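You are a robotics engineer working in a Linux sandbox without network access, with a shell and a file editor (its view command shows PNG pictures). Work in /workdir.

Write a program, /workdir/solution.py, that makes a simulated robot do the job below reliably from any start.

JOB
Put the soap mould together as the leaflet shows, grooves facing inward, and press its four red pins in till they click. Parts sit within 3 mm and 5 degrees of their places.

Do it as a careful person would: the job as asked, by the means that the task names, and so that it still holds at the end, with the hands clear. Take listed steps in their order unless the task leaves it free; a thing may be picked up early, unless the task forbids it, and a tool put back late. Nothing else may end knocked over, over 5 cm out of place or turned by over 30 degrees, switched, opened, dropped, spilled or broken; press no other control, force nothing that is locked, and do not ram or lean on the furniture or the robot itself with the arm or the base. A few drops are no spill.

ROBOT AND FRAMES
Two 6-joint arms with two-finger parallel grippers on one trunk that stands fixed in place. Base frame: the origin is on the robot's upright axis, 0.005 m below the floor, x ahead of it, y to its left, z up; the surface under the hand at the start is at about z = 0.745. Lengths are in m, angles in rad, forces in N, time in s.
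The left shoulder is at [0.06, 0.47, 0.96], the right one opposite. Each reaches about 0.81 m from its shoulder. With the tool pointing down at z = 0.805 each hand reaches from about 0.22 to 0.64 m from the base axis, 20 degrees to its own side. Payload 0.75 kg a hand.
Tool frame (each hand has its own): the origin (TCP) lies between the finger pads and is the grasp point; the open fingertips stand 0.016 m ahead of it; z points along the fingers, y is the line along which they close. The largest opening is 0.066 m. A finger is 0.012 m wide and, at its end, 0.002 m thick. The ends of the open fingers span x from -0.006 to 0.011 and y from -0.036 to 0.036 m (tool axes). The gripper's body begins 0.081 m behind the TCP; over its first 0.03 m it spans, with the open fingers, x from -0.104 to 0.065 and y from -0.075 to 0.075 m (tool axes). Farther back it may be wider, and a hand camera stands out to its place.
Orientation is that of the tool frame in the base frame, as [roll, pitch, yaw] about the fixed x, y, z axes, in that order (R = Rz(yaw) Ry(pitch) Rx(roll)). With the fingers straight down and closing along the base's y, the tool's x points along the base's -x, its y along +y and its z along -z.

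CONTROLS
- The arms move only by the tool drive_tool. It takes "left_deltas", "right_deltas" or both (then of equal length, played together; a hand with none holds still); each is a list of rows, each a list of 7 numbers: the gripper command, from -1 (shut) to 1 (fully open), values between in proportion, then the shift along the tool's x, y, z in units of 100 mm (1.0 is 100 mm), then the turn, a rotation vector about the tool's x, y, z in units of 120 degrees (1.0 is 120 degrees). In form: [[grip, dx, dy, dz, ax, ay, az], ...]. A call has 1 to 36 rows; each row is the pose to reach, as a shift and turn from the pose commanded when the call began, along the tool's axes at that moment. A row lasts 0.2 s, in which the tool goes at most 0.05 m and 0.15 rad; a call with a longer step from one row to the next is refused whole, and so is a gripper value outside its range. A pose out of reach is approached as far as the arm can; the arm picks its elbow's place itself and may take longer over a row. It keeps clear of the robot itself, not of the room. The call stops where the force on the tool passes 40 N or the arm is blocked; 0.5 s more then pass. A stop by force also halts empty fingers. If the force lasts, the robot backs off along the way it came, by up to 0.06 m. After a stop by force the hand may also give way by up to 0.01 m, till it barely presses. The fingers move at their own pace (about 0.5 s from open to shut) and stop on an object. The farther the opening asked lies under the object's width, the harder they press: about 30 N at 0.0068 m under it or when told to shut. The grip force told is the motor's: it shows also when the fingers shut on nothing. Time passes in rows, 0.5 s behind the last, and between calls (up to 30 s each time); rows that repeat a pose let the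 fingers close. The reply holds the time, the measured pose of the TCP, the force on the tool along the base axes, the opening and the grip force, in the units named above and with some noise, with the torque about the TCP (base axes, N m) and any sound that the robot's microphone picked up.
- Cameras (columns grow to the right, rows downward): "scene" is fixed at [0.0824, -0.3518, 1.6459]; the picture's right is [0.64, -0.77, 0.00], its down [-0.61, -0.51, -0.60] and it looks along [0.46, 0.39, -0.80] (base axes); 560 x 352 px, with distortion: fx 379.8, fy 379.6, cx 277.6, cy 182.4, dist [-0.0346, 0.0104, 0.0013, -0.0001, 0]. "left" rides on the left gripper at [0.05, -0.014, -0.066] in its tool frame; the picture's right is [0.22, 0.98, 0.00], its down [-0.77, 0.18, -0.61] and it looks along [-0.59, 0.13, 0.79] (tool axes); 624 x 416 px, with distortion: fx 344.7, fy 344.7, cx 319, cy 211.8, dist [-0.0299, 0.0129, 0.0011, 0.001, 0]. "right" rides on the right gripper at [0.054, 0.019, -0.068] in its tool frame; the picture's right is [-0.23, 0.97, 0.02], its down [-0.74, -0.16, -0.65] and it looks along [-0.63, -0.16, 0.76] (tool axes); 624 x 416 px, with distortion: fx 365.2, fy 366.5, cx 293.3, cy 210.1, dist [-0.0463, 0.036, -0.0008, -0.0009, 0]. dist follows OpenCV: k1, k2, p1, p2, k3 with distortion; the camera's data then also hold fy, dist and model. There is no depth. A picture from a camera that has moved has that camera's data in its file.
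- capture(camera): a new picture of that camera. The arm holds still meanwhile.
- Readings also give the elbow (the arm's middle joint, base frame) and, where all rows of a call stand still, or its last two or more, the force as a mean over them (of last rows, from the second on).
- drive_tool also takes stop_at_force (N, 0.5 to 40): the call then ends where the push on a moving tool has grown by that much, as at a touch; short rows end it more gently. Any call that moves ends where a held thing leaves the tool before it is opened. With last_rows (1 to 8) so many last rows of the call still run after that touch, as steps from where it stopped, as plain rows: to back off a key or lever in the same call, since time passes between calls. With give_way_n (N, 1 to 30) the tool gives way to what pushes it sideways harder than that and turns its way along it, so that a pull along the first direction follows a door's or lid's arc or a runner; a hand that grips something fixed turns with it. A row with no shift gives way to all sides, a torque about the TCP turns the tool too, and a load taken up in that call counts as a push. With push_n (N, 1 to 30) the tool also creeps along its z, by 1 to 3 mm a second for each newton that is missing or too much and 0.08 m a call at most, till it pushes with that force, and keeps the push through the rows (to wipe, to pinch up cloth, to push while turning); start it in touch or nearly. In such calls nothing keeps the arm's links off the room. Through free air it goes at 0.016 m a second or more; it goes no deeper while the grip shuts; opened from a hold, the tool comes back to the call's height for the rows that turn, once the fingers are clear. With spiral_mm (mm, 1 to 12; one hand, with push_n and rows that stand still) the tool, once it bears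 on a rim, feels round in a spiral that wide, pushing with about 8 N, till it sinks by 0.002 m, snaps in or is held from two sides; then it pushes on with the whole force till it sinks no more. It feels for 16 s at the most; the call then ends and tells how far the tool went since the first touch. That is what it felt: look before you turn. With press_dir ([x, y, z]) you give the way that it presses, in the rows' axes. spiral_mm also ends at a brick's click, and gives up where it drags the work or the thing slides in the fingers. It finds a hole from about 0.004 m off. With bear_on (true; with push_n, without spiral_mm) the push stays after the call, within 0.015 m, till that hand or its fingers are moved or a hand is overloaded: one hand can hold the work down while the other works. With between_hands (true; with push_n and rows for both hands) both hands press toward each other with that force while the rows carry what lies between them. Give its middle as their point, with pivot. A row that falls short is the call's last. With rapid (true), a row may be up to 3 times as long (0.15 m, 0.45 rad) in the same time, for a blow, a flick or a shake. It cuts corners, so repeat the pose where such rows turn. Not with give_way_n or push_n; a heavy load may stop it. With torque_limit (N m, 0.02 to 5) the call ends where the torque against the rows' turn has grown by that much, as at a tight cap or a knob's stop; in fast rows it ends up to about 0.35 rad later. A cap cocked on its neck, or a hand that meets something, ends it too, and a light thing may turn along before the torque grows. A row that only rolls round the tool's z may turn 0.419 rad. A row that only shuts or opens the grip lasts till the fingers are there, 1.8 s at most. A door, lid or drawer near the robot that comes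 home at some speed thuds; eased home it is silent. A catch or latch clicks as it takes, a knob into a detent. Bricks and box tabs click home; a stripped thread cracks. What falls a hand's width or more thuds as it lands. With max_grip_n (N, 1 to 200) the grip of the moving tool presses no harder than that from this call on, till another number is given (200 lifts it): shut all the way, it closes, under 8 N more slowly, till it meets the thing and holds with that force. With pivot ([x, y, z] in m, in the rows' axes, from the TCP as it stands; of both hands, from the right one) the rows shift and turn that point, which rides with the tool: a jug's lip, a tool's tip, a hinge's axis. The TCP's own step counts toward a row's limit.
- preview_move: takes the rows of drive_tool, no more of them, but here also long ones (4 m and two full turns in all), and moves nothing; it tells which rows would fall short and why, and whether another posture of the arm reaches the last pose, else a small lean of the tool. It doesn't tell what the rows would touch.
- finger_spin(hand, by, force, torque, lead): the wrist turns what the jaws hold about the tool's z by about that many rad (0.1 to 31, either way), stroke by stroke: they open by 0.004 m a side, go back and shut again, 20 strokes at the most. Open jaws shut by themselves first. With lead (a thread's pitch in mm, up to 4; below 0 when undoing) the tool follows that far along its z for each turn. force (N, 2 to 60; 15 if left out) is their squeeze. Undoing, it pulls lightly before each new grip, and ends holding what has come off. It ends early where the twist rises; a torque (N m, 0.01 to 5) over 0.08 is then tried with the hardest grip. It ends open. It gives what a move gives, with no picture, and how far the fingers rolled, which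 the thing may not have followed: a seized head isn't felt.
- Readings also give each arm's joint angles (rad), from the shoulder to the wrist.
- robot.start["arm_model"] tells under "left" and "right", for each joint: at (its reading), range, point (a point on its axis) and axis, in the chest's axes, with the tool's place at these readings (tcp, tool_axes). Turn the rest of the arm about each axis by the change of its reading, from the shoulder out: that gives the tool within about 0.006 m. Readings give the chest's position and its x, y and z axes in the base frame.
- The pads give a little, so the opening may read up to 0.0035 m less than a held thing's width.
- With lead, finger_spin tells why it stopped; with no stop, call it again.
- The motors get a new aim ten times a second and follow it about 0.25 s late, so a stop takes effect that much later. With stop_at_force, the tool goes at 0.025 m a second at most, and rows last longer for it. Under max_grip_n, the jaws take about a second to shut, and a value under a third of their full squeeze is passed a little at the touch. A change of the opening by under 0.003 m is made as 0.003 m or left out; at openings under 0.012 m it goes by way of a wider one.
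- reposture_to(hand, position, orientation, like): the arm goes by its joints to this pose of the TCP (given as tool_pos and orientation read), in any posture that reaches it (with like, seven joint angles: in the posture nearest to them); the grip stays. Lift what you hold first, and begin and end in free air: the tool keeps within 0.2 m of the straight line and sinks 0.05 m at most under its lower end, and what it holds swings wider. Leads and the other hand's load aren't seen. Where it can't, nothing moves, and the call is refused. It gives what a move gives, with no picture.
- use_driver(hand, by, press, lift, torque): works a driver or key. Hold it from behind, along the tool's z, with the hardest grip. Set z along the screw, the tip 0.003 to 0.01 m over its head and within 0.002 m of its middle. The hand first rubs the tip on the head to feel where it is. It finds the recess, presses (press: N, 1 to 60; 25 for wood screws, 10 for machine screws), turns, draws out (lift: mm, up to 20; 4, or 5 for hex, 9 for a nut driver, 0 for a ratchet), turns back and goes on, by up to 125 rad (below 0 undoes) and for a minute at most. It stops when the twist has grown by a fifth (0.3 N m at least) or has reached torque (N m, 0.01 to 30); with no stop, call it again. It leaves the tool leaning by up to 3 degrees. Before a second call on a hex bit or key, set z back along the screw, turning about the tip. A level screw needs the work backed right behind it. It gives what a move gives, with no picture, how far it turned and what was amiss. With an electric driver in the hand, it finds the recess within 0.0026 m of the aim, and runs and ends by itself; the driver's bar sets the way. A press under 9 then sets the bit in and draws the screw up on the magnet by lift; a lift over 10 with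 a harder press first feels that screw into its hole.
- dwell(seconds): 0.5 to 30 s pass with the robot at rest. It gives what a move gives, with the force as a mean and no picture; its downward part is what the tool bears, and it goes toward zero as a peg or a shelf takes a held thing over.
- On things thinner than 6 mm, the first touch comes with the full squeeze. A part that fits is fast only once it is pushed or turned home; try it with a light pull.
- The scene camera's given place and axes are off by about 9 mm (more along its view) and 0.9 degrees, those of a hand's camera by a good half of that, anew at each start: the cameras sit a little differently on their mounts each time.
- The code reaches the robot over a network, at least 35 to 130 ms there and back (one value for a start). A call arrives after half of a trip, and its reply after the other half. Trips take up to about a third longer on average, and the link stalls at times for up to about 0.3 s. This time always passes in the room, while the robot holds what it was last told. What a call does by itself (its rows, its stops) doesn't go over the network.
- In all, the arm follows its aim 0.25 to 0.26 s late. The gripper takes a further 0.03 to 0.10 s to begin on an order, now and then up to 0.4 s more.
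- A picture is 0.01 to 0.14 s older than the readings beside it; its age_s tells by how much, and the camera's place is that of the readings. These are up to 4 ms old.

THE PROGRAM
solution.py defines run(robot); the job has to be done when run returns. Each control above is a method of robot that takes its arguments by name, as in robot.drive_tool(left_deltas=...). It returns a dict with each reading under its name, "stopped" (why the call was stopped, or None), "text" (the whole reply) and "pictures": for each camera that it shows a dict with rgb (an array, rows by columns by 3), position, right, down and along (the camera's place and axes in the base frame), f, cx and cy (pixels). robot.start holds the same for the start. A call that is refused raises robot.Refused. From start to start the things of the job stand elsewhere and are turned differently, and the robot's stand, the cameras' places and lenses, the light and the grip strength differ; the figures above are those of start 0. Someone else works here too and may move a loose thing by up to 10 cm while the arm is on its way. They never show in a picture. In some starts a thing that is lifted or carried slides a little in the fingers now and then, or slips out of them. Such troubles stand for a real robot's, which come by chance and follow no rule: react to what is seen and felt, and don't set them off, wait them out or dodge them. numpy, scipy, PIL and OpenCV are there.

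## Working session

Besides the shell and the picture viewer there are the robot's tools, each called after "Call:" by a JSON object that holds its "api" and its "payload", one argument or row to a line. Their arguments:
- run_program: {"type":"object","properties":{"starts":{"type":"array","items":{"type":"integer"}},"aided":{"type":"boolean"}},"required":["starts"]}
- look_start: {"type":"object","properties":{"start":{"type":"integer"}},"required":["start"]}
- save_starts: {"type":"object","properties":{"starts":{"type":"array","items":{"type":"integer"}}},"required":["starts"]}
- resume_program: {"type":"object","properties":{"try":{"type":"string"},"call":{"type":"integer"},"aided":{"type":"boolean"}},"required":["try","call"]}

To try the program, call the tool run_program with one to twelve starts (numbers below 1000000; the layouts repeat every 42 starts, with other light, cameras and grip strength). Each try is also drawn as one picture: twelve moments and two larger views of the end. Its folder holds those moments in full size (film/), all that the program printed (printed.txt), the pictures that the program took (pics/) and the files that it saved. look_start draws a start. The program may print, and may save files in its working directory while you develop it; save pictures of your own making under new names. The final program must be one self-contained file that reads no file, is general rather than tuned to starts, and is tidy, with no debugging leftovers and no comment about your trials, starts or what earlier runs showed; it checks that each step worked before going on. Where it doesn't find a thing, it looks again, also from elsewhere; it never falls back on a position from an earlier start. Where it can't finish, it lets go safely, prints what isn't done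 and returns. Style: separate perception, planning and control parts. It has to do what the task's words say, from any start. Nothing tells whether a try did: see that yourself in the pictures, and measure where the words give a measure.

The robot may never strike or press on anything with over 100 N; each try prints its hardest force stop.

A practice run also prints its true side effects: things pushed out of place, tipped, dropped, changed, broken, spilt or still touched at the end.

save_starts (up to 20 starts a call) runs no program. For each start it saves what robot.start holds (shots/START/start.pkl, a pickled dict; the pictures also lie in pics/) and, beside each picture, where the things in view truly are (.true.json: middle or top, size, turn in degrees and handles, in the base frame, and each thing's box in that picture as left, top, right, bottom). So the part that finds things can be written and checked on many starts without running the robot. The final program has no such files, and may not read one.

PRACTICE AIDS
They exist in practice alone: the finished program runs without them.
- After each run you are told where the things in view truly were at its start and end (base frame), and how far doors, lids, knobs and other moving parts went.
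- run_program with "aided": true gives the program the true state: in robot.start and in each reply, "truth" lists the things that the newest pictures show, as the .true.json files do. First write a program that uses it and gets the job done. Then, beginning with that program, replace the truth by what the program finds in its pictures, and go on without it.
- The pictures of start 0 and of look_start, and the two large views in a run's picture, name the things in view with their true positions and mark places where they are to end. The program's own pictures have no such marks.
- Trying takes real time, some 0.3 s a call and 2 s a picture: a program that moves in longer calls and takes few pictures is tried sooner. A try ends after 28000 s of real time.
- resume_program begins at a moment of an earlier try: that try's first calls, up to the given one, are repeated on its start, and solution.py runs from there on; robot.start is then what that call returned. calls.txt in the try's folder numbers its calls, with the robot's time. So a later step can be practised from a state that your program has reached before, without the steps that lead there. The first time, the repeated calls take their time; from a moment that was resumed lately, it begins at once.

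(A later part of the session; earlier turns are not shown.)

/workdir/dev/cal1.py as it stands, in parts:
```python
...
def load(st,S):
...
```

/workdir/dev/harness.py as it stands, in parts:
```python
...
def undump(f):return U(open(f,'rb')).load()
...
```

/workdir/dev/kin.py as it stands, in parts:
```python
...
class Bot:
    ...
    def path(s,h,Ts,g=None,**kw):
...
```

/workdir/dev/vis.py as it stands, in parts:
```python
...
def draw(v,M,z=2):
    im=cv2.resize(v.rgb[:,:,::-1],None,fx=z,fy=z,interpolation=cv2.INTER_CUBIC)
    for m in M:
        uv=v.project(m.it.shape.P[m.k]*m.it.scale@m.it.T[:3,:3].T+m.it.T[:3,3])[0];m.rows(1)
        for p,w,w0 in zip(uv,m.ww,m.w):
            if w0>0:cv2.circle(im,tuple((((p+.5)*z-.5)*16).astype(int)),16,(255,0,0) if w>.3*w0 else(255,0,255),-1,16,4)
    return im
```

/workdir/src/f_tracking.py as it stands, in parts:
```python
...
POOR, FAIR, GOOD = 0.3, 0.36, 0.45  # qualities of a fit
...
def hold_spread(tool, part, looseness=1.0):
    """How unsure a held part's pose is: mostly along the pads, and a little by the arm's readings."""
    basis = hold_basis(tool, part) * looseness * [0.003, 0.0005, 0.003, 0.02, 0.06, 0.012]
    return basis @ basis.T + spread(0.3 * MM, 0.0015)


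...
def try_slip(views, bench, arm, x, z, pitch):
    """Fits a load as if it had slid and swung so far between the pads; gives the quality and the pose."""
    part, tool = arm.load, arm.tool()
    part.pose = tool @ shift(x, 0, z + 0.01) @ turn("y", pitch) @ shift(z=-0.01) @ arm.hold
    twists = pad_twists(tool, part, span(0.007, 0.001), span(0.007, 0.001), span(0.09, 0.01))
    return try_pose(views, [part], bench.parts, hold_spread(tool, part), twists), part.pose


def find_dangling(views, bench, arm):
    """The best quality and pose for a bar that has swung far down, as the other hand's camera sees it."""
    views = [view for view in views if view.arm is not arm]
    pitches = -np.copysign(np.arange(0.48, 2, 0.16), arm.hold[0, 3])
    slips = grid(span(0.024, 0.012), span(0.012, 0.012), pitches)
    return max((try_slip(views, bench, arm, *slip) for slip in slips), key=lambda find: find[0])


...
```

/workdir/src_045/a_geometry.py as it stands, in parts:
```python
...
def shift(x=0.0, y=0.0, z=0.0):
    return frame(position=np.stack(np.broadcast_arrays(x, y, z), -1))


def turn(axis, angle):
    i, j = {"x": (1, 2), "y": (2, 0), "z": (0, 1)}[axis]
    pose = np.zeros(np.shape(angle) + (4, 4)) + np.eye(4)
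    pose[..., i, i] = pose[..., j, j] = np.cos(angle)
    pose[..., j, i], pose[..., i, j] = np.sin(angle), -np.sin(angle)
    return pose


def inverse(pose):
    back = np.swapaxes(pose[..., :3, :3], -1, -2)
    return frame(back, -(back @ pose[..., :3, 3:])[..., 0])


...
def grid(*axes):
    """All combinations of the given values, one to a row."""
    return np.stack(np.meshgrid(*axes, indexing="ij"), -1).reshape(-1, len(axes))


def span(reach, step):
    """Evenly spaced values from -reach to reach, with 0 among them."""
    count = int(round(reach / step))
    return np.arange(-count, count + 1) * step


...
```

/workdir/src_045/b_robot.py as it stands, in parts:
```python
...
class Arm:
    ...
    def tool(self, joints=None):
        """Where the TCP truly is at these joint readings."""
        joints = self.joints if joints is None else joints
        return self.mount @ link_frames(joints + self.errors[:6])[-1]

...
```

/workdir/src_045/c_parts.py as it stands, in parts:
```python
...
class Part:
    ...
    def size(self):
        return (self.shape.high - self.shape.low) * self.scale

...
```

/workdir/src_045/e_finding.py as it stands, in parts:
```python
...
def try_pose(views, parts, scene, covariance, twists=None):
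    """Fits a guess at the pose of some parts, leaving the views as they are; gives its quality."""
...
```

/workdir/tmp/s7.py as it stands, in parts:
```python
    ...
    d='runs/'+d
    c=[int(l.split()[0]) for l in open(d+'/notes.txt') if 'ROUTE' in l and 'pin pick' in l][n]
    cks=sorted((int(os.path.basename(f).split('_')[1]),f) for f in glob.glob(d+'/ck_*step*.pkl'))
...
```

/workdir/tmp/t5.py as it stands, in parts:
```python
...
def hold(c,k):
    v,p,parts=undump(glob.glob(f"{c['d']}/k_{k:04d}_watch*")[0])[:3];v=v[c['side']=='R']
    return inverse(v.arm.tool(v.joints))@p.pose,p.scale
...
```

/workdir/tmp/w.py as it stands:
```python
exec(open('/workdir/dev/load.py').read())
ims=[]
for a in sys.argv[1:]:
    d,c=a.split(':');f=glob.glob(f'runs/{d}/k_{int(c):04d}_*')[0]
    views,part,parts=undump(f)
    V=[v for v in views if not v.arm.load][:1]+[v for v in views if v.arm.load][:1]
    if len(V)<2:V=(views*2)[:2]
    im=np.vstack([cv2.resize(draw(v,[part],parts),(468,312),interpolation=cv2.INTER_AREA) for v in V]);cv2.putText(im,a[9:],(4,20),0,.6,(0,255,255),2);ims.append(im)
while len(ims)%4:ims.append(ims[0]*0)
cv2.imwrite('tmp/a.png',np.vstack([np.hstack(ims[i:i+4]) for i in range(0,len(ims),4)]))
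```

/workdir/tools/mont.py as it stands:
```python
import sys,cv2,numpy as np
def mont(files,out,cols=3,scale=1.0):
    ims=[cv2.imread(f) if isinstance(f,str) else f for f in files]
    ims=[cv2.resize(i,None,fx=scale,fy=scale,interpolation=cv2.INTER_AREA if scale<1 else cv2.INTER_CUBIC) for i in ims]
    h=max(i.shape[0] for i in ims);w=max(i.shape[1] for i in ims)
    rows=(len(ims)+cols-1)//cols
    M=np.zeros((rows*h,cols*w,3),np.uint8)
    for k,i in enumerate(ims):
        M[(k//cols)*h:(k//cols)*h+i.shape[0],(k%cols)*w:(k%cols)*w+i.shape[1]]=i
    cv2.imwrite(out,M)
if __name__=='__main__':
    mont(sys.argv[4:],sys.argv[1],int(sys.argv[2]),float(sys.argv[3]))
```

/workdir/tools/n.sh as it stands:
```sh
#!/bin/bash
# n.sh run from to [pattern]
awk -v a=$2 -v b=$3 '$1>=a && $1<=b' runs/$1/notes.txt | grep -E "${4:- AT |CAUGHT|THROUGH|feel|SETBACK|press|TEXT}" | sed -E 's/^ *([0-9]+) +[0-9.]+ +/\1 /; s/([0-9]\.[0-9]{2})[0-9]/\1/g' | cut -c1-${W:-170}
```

```bash
cd /workdir && python tmp/w.py 052_start290:1313 052_start290:1336 052_start293:1081 052_start293:1102; sed -n 260,438p src/e_*
```

```text
def bar_template(size_x, size_y):
    def template(mean):
        flanks = [mean(size_x, 0.004, y=sign * (size_y / 2 + 0.004)) for sign in (-1, 1)]
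        ends = [mean(0.016, size_y, x=sign * (size_x / 2 + 0.012)) for sign in (-1, 1)]
        return mean(size_x, 0.8 * size_y) - 0.4 * sum(flanks) - 0.1 * sum(ends)

    return template


def guess_bars(views, bench, kind, floor=0.0, rolls=(0,)):
    """Guesses at walls, dividers or the block, resting on a floor and rolled about their length."""
    scale, shape = bench.base.scale, SHAPES[kind]
    centring = shift(z=-shape.high[2] * scale / 2)
    size_x, size_y, size_z = np.abs(apply(turn("x", rolls[0]), shape.high - shape.low)) * scale
    flips, rolls = grid((0, np.pi) if "wall" in kind else [0], rolls).T
    attitudes = shift(z=-size_z / 2) @ turn("z", flips) @ turn("x", rolls) @ centring
    top, guesses = TopView(bench.table + floor + size_z, 0.002), []
    layer = top.likeness(views, shape.material) * top.vacant(bench)
    layer *= bench.base.distance(top.points - [0, 0, size_z - 0.004]) > 0.003
    layer[~top.on_table(bench)] = 0.5  # so that the table's border doesn't pass for a bar
    yaws = np.arange(0, 180, 1.5) * DEG
    for score, pose in top.scan(layer, bar_template(size_x, size_y), yaws, lacking(bench, kind) + 6):
        rough = Part(kind, pose @ attitudes[0], scale)
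        near = closest_views(views, rough, 5)
        twists = sliding_twists(pose, span(0.016, 0.002), span(0.003, 0.001), span(0.021, 0.007),
                                slot_lean(rough))
        for slide in (0, -0.03, 0.03) if score > 0.15 and near else ():
            parts = [Part(kind, each, scale) for each in pose @ shift(slide) @ attitudes]
            qualities = [try_pose(near, [part], bench.parts, part_spread(part), twists) for part in parts]
            guesses += zip(qualities, parts)
            if max(qualities) > 0.6:
                break
    return guesses


def guess_attitudes(views, bench, kind, middle):
    """(quality, bar) pairs for a bar that lies about a level pose, sloping a little and rolled anyhow."""
    scale = bench.base.scale
    centring = shift(z=-SHAPES[kind].high[2] * scale / 2)
    near = closest_views(views, Part(kind, middle @ centring, scale), 5)
    steps = grid(span(0.016, 0.008), span(0.012, 0.003), span(0.012, 0.004),
                 [0], span(0.2, 0.05), span(0.05, 0.025))
    twists = (steps.reshape(-1, 3) @ middle[:3, :3].T).reshape(-1, 6)

    def attempt(pose, twists):
        part = Part(kind, pose @ centring, scale, askew=True)
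        try_pose(near, [part], bench.parts, part_spread(part), twists)
        slides = np.outer(span(0.018, 0.0015), np.r_[part.pose[:3, 0], 0, 0, 0])
        return try_pose(near, [part], bench.parts, part_spread(part), slides) - 0.05, part

    rough = [attempt(middle @ turn("x", roll), twists) for roll in np.arange(0, 180, 20) * DEG if near]
    halves = inverse(centring) @ turn("z", [0, 0, np.pi, np.pi]) @ turn("x", [0, np.pi, 0, np.pi])
    best = sorted(rough, key=lambda guess: guess[0])[-2:]
    return [attempt(pose, None) for _, part in best for pose in part.pose @ halves]


def guess_fallen(views, bench, kind):
    """Guesses at a wall or divider that lies on other things or leans on them."""
    shape, spots, guesses = SHAPES[kind], [], []
    alike = [part for part in bench.resting if part.shape.material == shape.material]
    images = {view: view.likeness(shape.material) ** 2 * (1 - 0.6 * view.cover(alike)) for view in views}
    for height in np.arange(0.003, 0.07, 0.008):
        top = TopView(bench.table + height, 0.003)
        layer = top.blend(views, images.get, 0.3) * top.vacant(bench) * top.on_table(bench)
        for width in (0.01, 0.036):
            spots += top.scan(layer, bar_template(2 * shape.high[0], width), np.arange(0, 180, 3) * DEG, 4)
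    for _, middle in distinct(spots, 8, 0.02):
        guesses += guess_attitudes(views, bench, kind, middle)
    return guesses


def part_spread(part):
    """How unsure the pose of a part is that has just been found, or was left alone for a while."""
    if part.kind == "pin":
        lying = abs(part.pose[2, 2] - PIN_SLOPE) < 0.02
        return flat_spread(0.004, 0.15, 0.3 * MM if lying else 1 * MM, 0.004 if lying else 0.05)
    if part.askew:
        return spread(0.003, 0.08)
    lean = np.r_[0, 0, 0, part.pose[:3, 0]] * slot_lean(part) / 3
    tilt = 0.01 if "divider" in part.kind else 0.002
    return flat_spread(0.003, 0.02, 0.3 * MM, tilt) + np.outer(lean, lean)


def find_heads(views, bench, heights, count):
    """The reddest small spots at some heights over the table."""
    tops, heads = [TopView(bench.table + height, 0.004) for height in heights], []
    layers = [top.likeness(views, "red") for top in tops]
    redness = np.array([(cv2.GaussianBlur(layer, (0, 0), 1.3) - cv2.GaussianBlur(layer, (0, 0), 5))
                        * top.vacant(bench) * top.on_table(bench) for top, layer in zip(tops, layers)])
    points = np.array([top.points for top in tops])
    while len(heads) < count and redness.max() > 0.2:
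        heads.append(points.reshape(-1, 3)[redness.argmax()])
        apart = points - heads[-1]
        redness[length(apart[..., :2]) < 0.016 + 0.3 * np.abs(apart[..., 2])] = 0
    return heads


def guess_shafts(views, bench, head, slopes):
    """(quality, pin) pairs for a head, with the shaft in the directions that fit best."""
    scale = bench.base.scale
    to_point = shift(z=-HEAD_MIDDLE * MM * scale)
    pins = [Part("pin", shift(*head) @ turn("z", yaw) @ turn("y", np.pi / 2 - slope) @ to_point, scale)
            for yaw, slope in grid(np.arange(0, 360, 8) * DEG, slopes)]
    near = closest_views(views, pins[0], 4)
    pins.sort(key=lambda pin: -edge_mark(near, pin))
    doubt = spread(0.003, 0.1) if len(slopes) > 1 else part_spread(pins[0])
    return [(try_pose(near, [pin], bench.parts, doubt) - 0.05 * (len(slopes) > 1), pin) for pin in pins[:3]]


def guess_pins(views, bench):
    """Guesses at pins that lie flat on the table, or lean on something, or lie on it."""
    count, guesses = lacking(bench, "pin"), []
    for head in find_heads(views, bench, [HEAD_RADIUS * MM * bench.base.scale], 2 * count):
        guesses += guess_shafts(views, bench, head, [PIN_SLOPE])
    for head in find_heads(views, bench, np.arange(10, 80, 10) * MM, 2 * count):
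        steepest = np.arcsin(min((head[2] - bench.table) / HEAD_MIDDLE / MM, 1))
        if steepest > 0.25:
            guesses += guess_shafts(views, bench, head, np.linspace(0, steepest, int(steepest / 0.3) + 2))
    return guesses


def edge_mark(views, part, scene=()):
    """A quick rating of how well a part's outline lies near edges in the pictures."""
    traces = trace_all(views, [part], scene, 4)
    return sum(trace.match(2.5)[1].sum() for trace in traces) / (sum(t.weight.sum() for t in traces) + 30)


def place_holder(views, bench):
    """The holder, which stands crosswise under the middles of the upright dividers, if there are any."""
    dividers = [part for part in bench.loose if "divider" in part.kind and part.pose[2, 2] > 0.9]
    if not dividers:
        return []
    x, y, _ = np.mean([part.middle for part in dividers], 0)
    pose = shift(x, y, bench.table) @ turn("z", yaw_of(dividers[0].pose) + np.pi / 2)
    holders = [Part("holder", pose @ shift(slide), bench.base.scale)
               for slide in span(0.014 * (6 - len(dividers)), 0.014)]
    return [max(holders, key=lambda holder: edge_mark(closest_views(views, holder, 4), holder, dividers))]


def colour_misfit(masks, part):
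    """How badly a bar agrees with where views show its colour: it should do so up to its ends, not beyond."""
    x, _, z = part.size
    levels = z * np.array([1] if in_holder(part) else [0.2, 0.5, 0.8])  # there, its faces lie in shadow
    inside = apply(part.pose, grid(span(0.45 * x, 0.09 * x), [0], levels))
    beyond = apply(part.pose, grid((-x / 2 - 0.02, x / 2 + 0.02), [0], [levels.mean()]))
    alike = shown = 1e-3
    for view in closest_views(list(masks), part, 6):
        pixels = view.project(np.r_[inside, beyond])[0]
        mask = cv2.remap(masks[view], np.float32([pixels]), None, cv2.INTER_NEAREST)[0]
        alike, shown = alike + mask * view.shows(pixels), shown + view.shows(pixels)
    return 0.5 * (1 - alike[:-2].sum() / shown[:-2].sum()) + 0.2 * (alike / (shown + 0.1))[-2:].max() ** 3


def find_bars(views, bench, kinds, floor):
    """Finds the bars of some kinds: those that stand on a floor and, if any are in doubt, those that fell."""
    known, guesses = list(bench.parts), []
    masks = {kind: {view: cv2.dilate(np.uint8(view.likeness(SHAPES[kind].material) > 0.15), np.ones((3, 3)))
                    for view in views} for kind in kinds}
    searches = (lambda kind: guess_bars(views, bench, kind, floor),
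                lambda kind: guess_bars(views, bench, kind, rolls=(np.pi / 2, -np.pi / 2)),
                lambda kind: guess_fallen(views, bench, kind) if lacking(bench, kind) else [])
    for search in searches:
        if any(lacking(bench, kind) for kind in kinds):
            guesses += [(quality + 0.08 + 0.1 * in_holder(part) - colour_misfit(masks[kind], part), part)
                        for kind in kinds for quality, part in search(kind) if quality > 0.3]
            bench.parts = list(known)
            adopt(bench, guesses, 0.52)
    adopt(bench, guesses, 0.33)


def find_stock(views, bench):
    """Finds all the loose things anew."""
    bench.parts = [part for part in bench.parts if part not in bench.loose]
    review_mould(views, bench)
    find_bars(views, bench, ("long wall", "short wall"), 0)
    find_bars(views, bench, ("long divider", "short divider"), HOLDER_FLOOR * MM)
    bench.parts += place_holder(views, bench)
    adopt(bench, guess_bars(views, bench, "block", rolls=(0, np.pi / 2, -np.pi / 2)), 0.35)
    adopt(bench, guess_pins(views, bench), 0.3)
```

View /workdir/tmp/a.png

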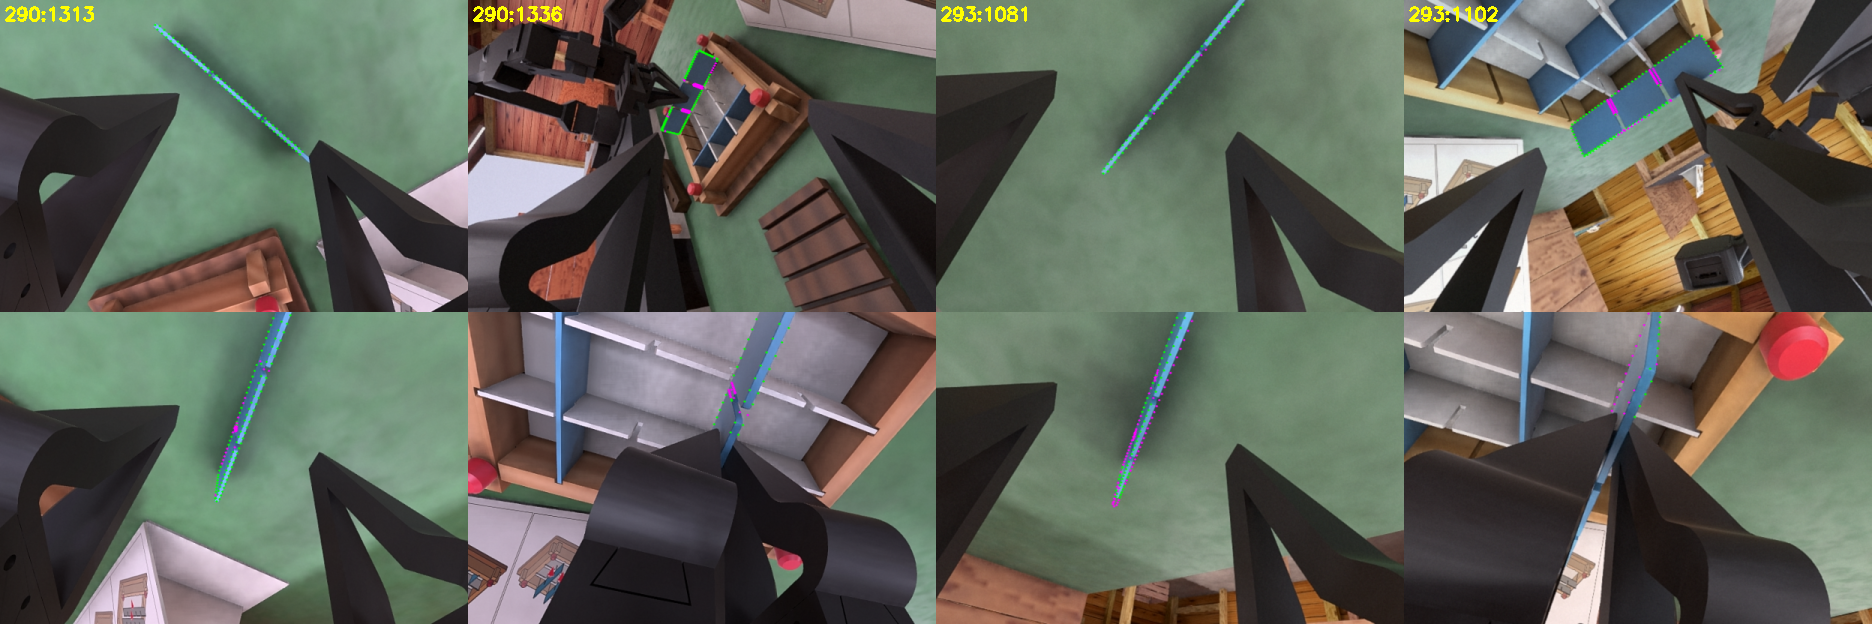

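```bash
cd /workdir && cat > tmp/t.py <<'E'
exec(open('/workdir/dev/load.py').read())
import types
F=['runs/052_start290/k_1325_watch.pkl','runs/052_start290/k_1329_watch.pkl','runs/052_start293/k_1091_watch.pkl','runs/052_start293/k_1095_watch.pkl']
for d,a in (('runs/052_start290',1400),('runs/052_start293',1200)):
    F+=[d+'/k_'+os.path.basename(o).split('_')[1]+'_watch.pkl' for o in sorted(glob.glob(d+'/ck_*_over.pkl')) if int(os.path.basename(o).split('_')[1])>a]
n=len(F)
for d in sorted(glob.glob('runs/044_*')):
    F+=[d+'/k_'+os.path.basename(o).split('_')[1]+'_watch.pkl' for o in sorted(glob.glob(d+'/ck_*_over.pkl'))]
F+=sorted(glob.glob('runs/04[234]_*/k_*_hold.pkl'))
R={}
for i,f in enumerate(F):
    views,part,parts=undump(f);views=views[:2]
    if part.kind=='pin':continue
    arm=[v.arm for v in views if v.arm.load][0];c=shift(z=part.size[2]/2);pose=part.pose;Q=[]
    for h in c@turn("z",[0,0,np.pi,np.pi])@turn("x",[0,np.pi,0,np.pi])@inverse(c):
        part.pose=pose@h;Q.append(try_pose(views,[part],parts,hold_spread(arm.tool(),part)))
    Q=np.array(Q)
    if i<n:print(f[9:-10],Q)
    else:R.setdefault(part.kind,[]).append(Q[1:]-Q[0])
for k,v in R.items():
    print(k,len(v));print(np.percentile(v,[50,90,97,100],axis=0).T.round(3)*100)
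E
export OPENBLAS_NUM_THREADS=1; python tmp/t.py
```

```text
start290/k_1325 [0.42 0.66 0.42 0.66]
start290/k_1329 [0.44 0.67 0.44 0.67]
start293/k_1091 [0.4  0.64 0.4  0.64]
start293/k_1095 [0.41 0.62 0.41 0.62]
start290/k_1644 [0.38 0.61 0.38 0.61]
start290/k_1957 [0.37 0.68 0.37 0.68]
start290/k_2375 [0.39 0.65 0.39 0.65]
start293/k_1628 [0.42 0.61 0.42 0.61]
start293/k_2154 [0.42 0.64 0.42 0.64]
start293/k_2641 [0.42 0.58 0.42 0.58]
start293/k_3080 [0.4  0.68 0.4  0.68]
start293/k_3315 [0.37 0.56 0.37 0.56]
start293/k_3704 [0.4 0.6 0.4 0.6]
start293/k_4144 [0.39 0.54 0.39 0.54]
start293/k_4661 [0.35 0.55 0.35 0.55]
long wall 53
[[-23.2  -9.5  -0.3   4. ]
 [-13.2  -7.9   0.9   2.9]
 [ -9.    1.8   7.6   9.2]]
short wall 57
[[-24.8 -18.5  -7.1  -2.6]
 [ -6.9  -4.5  -2.5   4.5]
 [-15.8 -10.6  -6.9   6.2]]
long divider 39
[[-18.9 -10.3  -9.5  -8.7]
 [  0.    0.    0.    0. ]
 [-18.9 -10.3  -9.5  -8.7]]
short divider 102
[[-21.1 -14.1 -11.8  -8.6]
 [ -0.    0.    0.    0. ]
 [-21.1 -14.1 -11.8  -8.6]]
```

```bash
cd /workdir && cat > tmp/t2.py <<'E'
exec(open('/workdir/dev/load.py').read())
import types
E=[]
for d in sorted(glob.glob('runs/052_*')):
    for l in open(d+'/notes.txt'):
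        if 'dangling' in l:
            c=int(l.split()[0]);f=sum((glob.glob(f'{d}/k_{k:04d}_[wh]*') for k in range(c,c+4)),[])
            if f:E.append((f[0],float(l.split()[-1])))
ims=[]
for f,q0 in E[int(sys.argv[1])::2]:
    views,part,parts=undump(f);arm=[v.arm for v in views if v.arm.load][0];W=[v for v in views[:2] if v.arm is not arm];b=types.SimpleNamespace(parts=parts)
    if q0<FAIR:
        S=grid(span(.024,.012),span(.024,.012),np.arange(-3.04,3.2,.16))
        R=[(*try_slip(W,b,arm,*s),s) for s in S];R.sort(key=lambda r:-r[0]);q,part.pose,s=R[0]
    else:q,s=q0,np.zeros(3)
    t=f"{f[14:17]}:{f[20:24]} {q0:.2f}>{q:.2f} {s[0]*1e3:.0f} {s[1]*1e3:.0f} {-s[2]*np.sign(arm.hold[0,3]):.1f}"
    im=cv2.resize(draw(W[0],[part],parts),(390,260),interpolation=cv2.INTER_AREA);cv2.putText(im,t,(4,250),0,.55,(0,255,255),2);cv2.imwrite(f'tmp/dg_{f[14:17]}_{f[20:24]}.png',im)
E
export OPENBLAS_NUM_THREADS=1; rm -f tmp/dg_*; (timeout 560 python tmp/t2.py 0 & timeout 560 python tmp/t2.py 1; wait); python - <<'E'
import glob,cv2,numpy as np
I=[cv2.imread(f) for f in sorted(glob.glob('/workdir/tmp/dg_*'))];print(len(I))
while len(I)%5:I.append(I[0]*0)
cv2.imwrite('/workdir/tmp/a.png',np.vstack([np.hstack(I[i:i+5]) for i in range(0,len(I),5)]))
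E
```

```text
35
```

View /workdir/tmp/a.png

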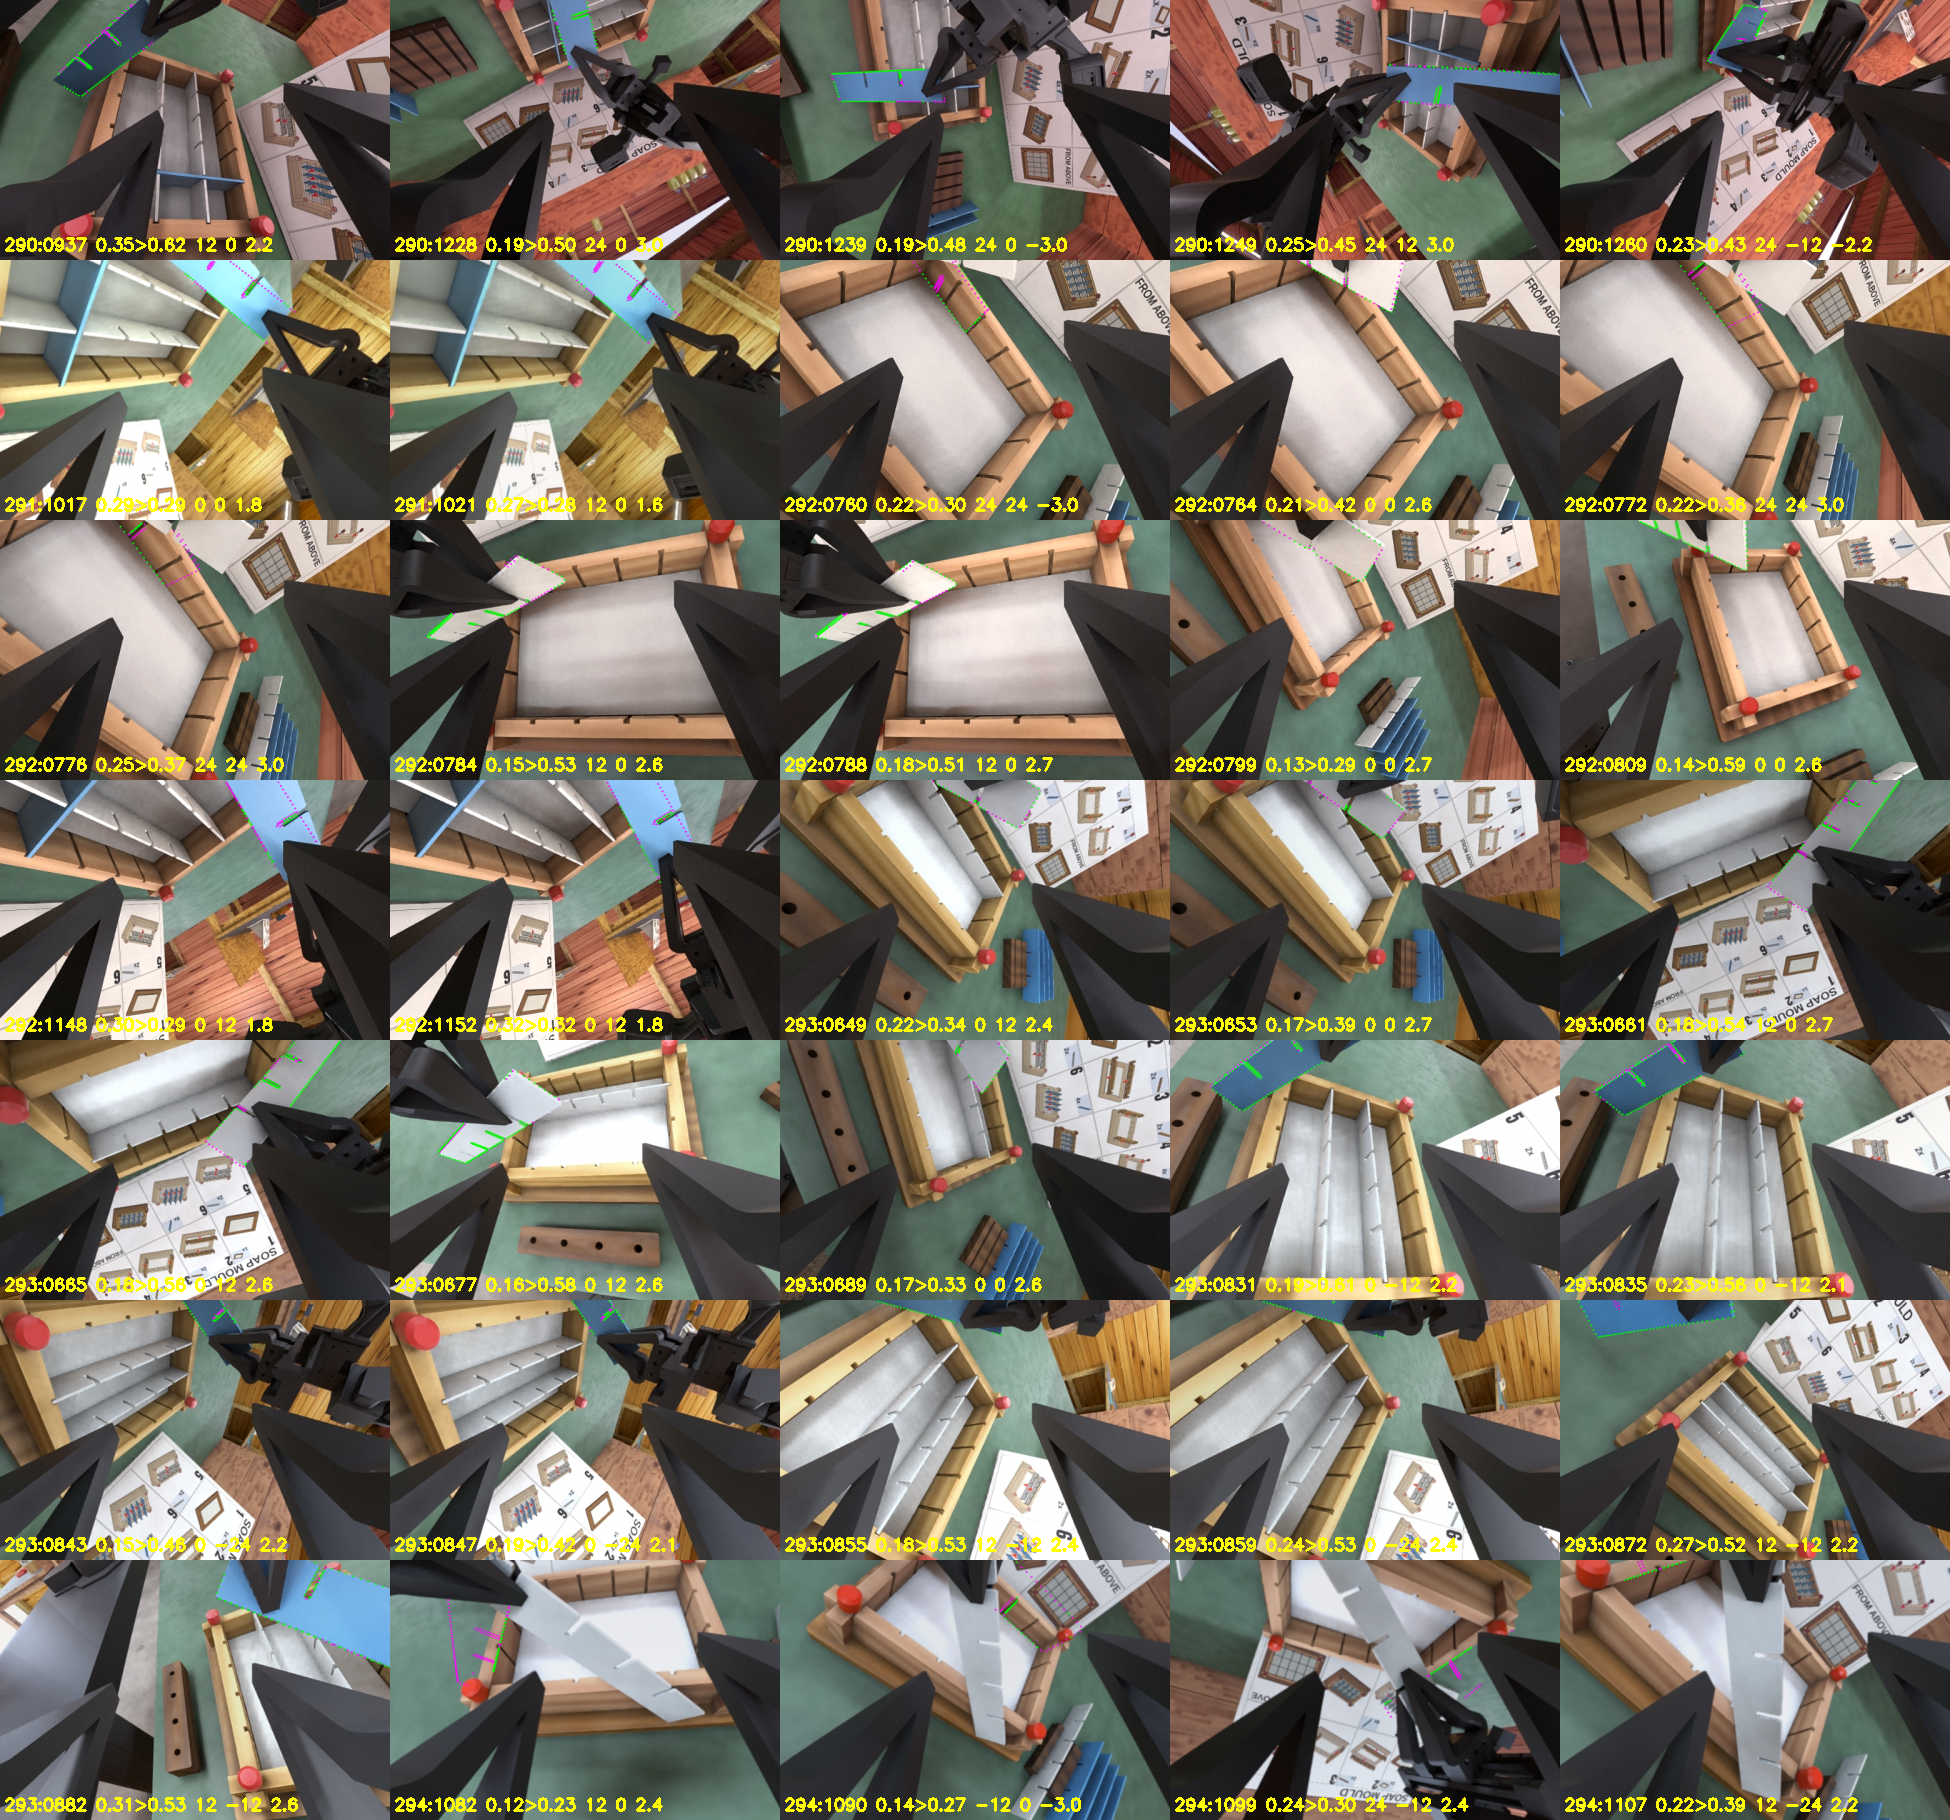

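```bash
cd /workdir && grep -B4 BLIND runs/042_start226/notes.txt runs/043_start239/notes.txt | grep 'ROUTE\|load\|BLIND\|watcher' | cut -c1-170; W=230 tools/n.sh 052_start294 960 1230 'ROUTE|INJECT|dangling|SETBACK|CRASH|FINISH|REFUSED|TEXT|^ *[0-9]+ +[0-9.]+ mould|costs| load|guesses long d|STOCK'
```

```text
runs/042_start226/notes.txt- 760 1152.6  load 0.272 0.272 [0.0 -0.0 -0.2 1.9 0.8 1.6] 1.800
runs/042_start226/notes.txt: 760 1152.6  AT 36.680 [-0.0 -1.5 -9.9 -0.5 -0.3 -3.2] push -3.375 BLIND
runs/043_start239/notes.txt-1148 1567.3 ROUTE 2.4 short divider fit R 2
runs/043_start239/notes.txt-1149 1576.0  watcher 1.095 0.611 [-101.4 -217.2 178.2]
runs/043_start239/notes.txt-1152 1581.8  load 0.237 0.237 [0.9 -0.0 0.2 -3.8 4.3 1.8] 1.800
runs/043_start239/notes.txt:1152 1581.8  AT 37.636 [-1.9 2.4 30.0 -1.7 2.6 30.4] push -6.838 BLIND
runs/043_start239/notes.txt-1156 1587.0  load 0.263 0.263 [0.8 0.1 0.2 -0.9 8.7 -1.5] 1.800
runs/043_start239/notes.txt:1156 1587.0  AT 37.636 [0.5 -0.2 29.8 0.8 -1.2 24.9] push 0.743 BLIND
973 TEXT None ['heard: snap']
976 costs [8.4]
976 ROUTE 8.4 pin pick R h31 a72d at [420.2 -294.5]
985 costs [4.9]
985 ROUTE 4.9 pin put down R [412.5 -455.5 764.9]
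995 costs [0.5]
995 ROUTE 0.5 pin pick R h58 a48d at [410.0 -454.9]
1004 costs [0.4]
1004 ROUTE 0.4 pin fit R 1
1008 load 0.46 0.46 [-0.1 0.1 -0.1 6.2 6.3 -2.6] 18.00
1012 load 0.45 0.45 [-0.4 -0.1 -0.4 4.2 4.3 -1.7] 18.00
1019 load 0.42 0.42 [0.4 0.2 -0.8 9.0 -14.3 -3.7] 17.70
1024 load 0.42 0.42 [0.3 0.1 -0.8 6.0 -13.8 -2.3] 17.70
1027 load 0.41 0.41 [-0.1 0.2 -0.3 6.9 3.4 -2.7] 17.70
1054 TEXT None ['heard: snap']
1057 costs [4.7 1.4 5.6 1.6]
1057 ROUTE 4.7 long divider pick R x56 z23 t41d at [538.1 -226.7]
1070 load 0.60 0.60 [-0.5 0.2 0.1 -10.9 -6.0 3.1] 2.00
1072 load 0.58 0.58 [-0.0 0.0 -0.0 0.3 0.1 0.4] 2.00
1078 TEXT INJECT long divider 0.89 x-56 z23 t-41d
1078 costs [2.8 0.5 5.6 1.6]
1078 ROUTE 2.8 long divider fit L 0
1082 dangling 0.11
1082 load 0.03 0.07 [6.8 -0.0 4.9 -0.4 -57.9 -0.3] 3.50
1082 SETBACK the mould is not where it was
1086 mould 0.53 [600.2 2.6 743.9] -85.96
1086 costs [999.0 4.5 999.0 10.7]
1086 ROUTE 4.5 long divider fit L 1
1090 dangling 0.14
1090 load 0.07 0.12 [-3.0 -0.1 -2.9 1.1 -14.5 -3.5] 8.50
1091 REFUSED row 1 steps farther than a row can; nothing moved
1091 SETBACK the left arm refused a move
1095 mould 0.59 [600.8 3.0 743.9] -85.88
1095 costs [999.0 10.5 999.0 11.3]
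1095 ROUTE 10.5 long divider fit L 1
1099 dangling 0.23
1099 load 0.04 0.04 [1.0 -0.2 -1.2 7.5 -5.2 2.3] 6.50
1099 REFUSED row 1 steps farther than a row can; nothing moved
1099 SETBACK the left arm refused a move
1103 mould 0.61 [600.6 2.7 743.9] -85.79
1103 costs [999.0 28.5 999.0 12.9]
1103 ROUTE 28.5 long divider fit L 1
1107 dangling 0.22
1107 load 0.02 0.10 [-2.4 -0.1 -6.6 -5.0 -4.0 -0.2] 6.00
1107 REFUSED row 1 steps farther than a row can; nothing moved
1107 SETBACK the left arm refused a move
1111 mould 0.60 [600.8 2.6 743.9] -85.83
1111 costs [999.0 55.9 999.0 12.2]
1111 ROUTE 55.9 long divider hand over L x0 z18 t90u flat
1116 load 0.02 0.42 [-4.9 0.2 -3.2 7.8 394.5 -0.7] 2.00
1116 SETBACK the long divider has slid too far in the fingers
1120 mould 0.58 [598.2 2.8 743.9] -85.87
1120 costs [999.0 126.8 999.0 12.3]
1120 ROUTE 126.8 long divider put down L [499.6 342.5 914.6]
1131 costs [999.0 7.6 999.0 13.0]
1131 ROUTE 7.6 long divider pick L x-56 z23 t-35u at [510.0 360.0]
1135 SETBACK the long divider has been moved
1139 mould 0.61 [599.4 2.3 743.8] -85.92
1165 guesses long divider [78.5 74.7 74.4 73.0 72.7 63.9 38.1 35.5 35.1 34.7 34.6 34.1]
1165 guesses long divider [78.5 74.7 74.4 73.0 72.7 63.9 38.1 35.5 35.1 34.7 34.6 34.1]
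1165 STOCK 18 []
1165 costs [999.0 12.0 999.0 7.3]
1165 ROUTE 7.3 long divider pick L x-56 z23 t-41u at [485.2 315.8]
1173 costs [999.0 3.1 999.0 11.2]
1173 ROUTE 3.1 long divider fit L 1
1178 load 0.03 0.45 [-7.1 0.1 2.2 -1.8 -21.3 0.8] 1.80
1182 load 0.54 0.54 [-1.0 0.0 0.5 -3.5 3.5 -1.2] 1.80
1190 load 0.36 0.36 [1.0 -0.1 -0.5 -0.1 1.9 -2.4] 1.80
1199 load 0.36 0.36 [-0.1 -0.0 -0.0 0.3 1.6 0.2] 1.80
1207 load 0.36 0.36 [-0.1 0.0 0.1 0.1 2.4 -0.9] 1.80
1221 costs [999.0]
1221 SETBACK there is no way to put in a long divider
1225 mould 0.62 [599.5 2.1 743.9] -85.81
```

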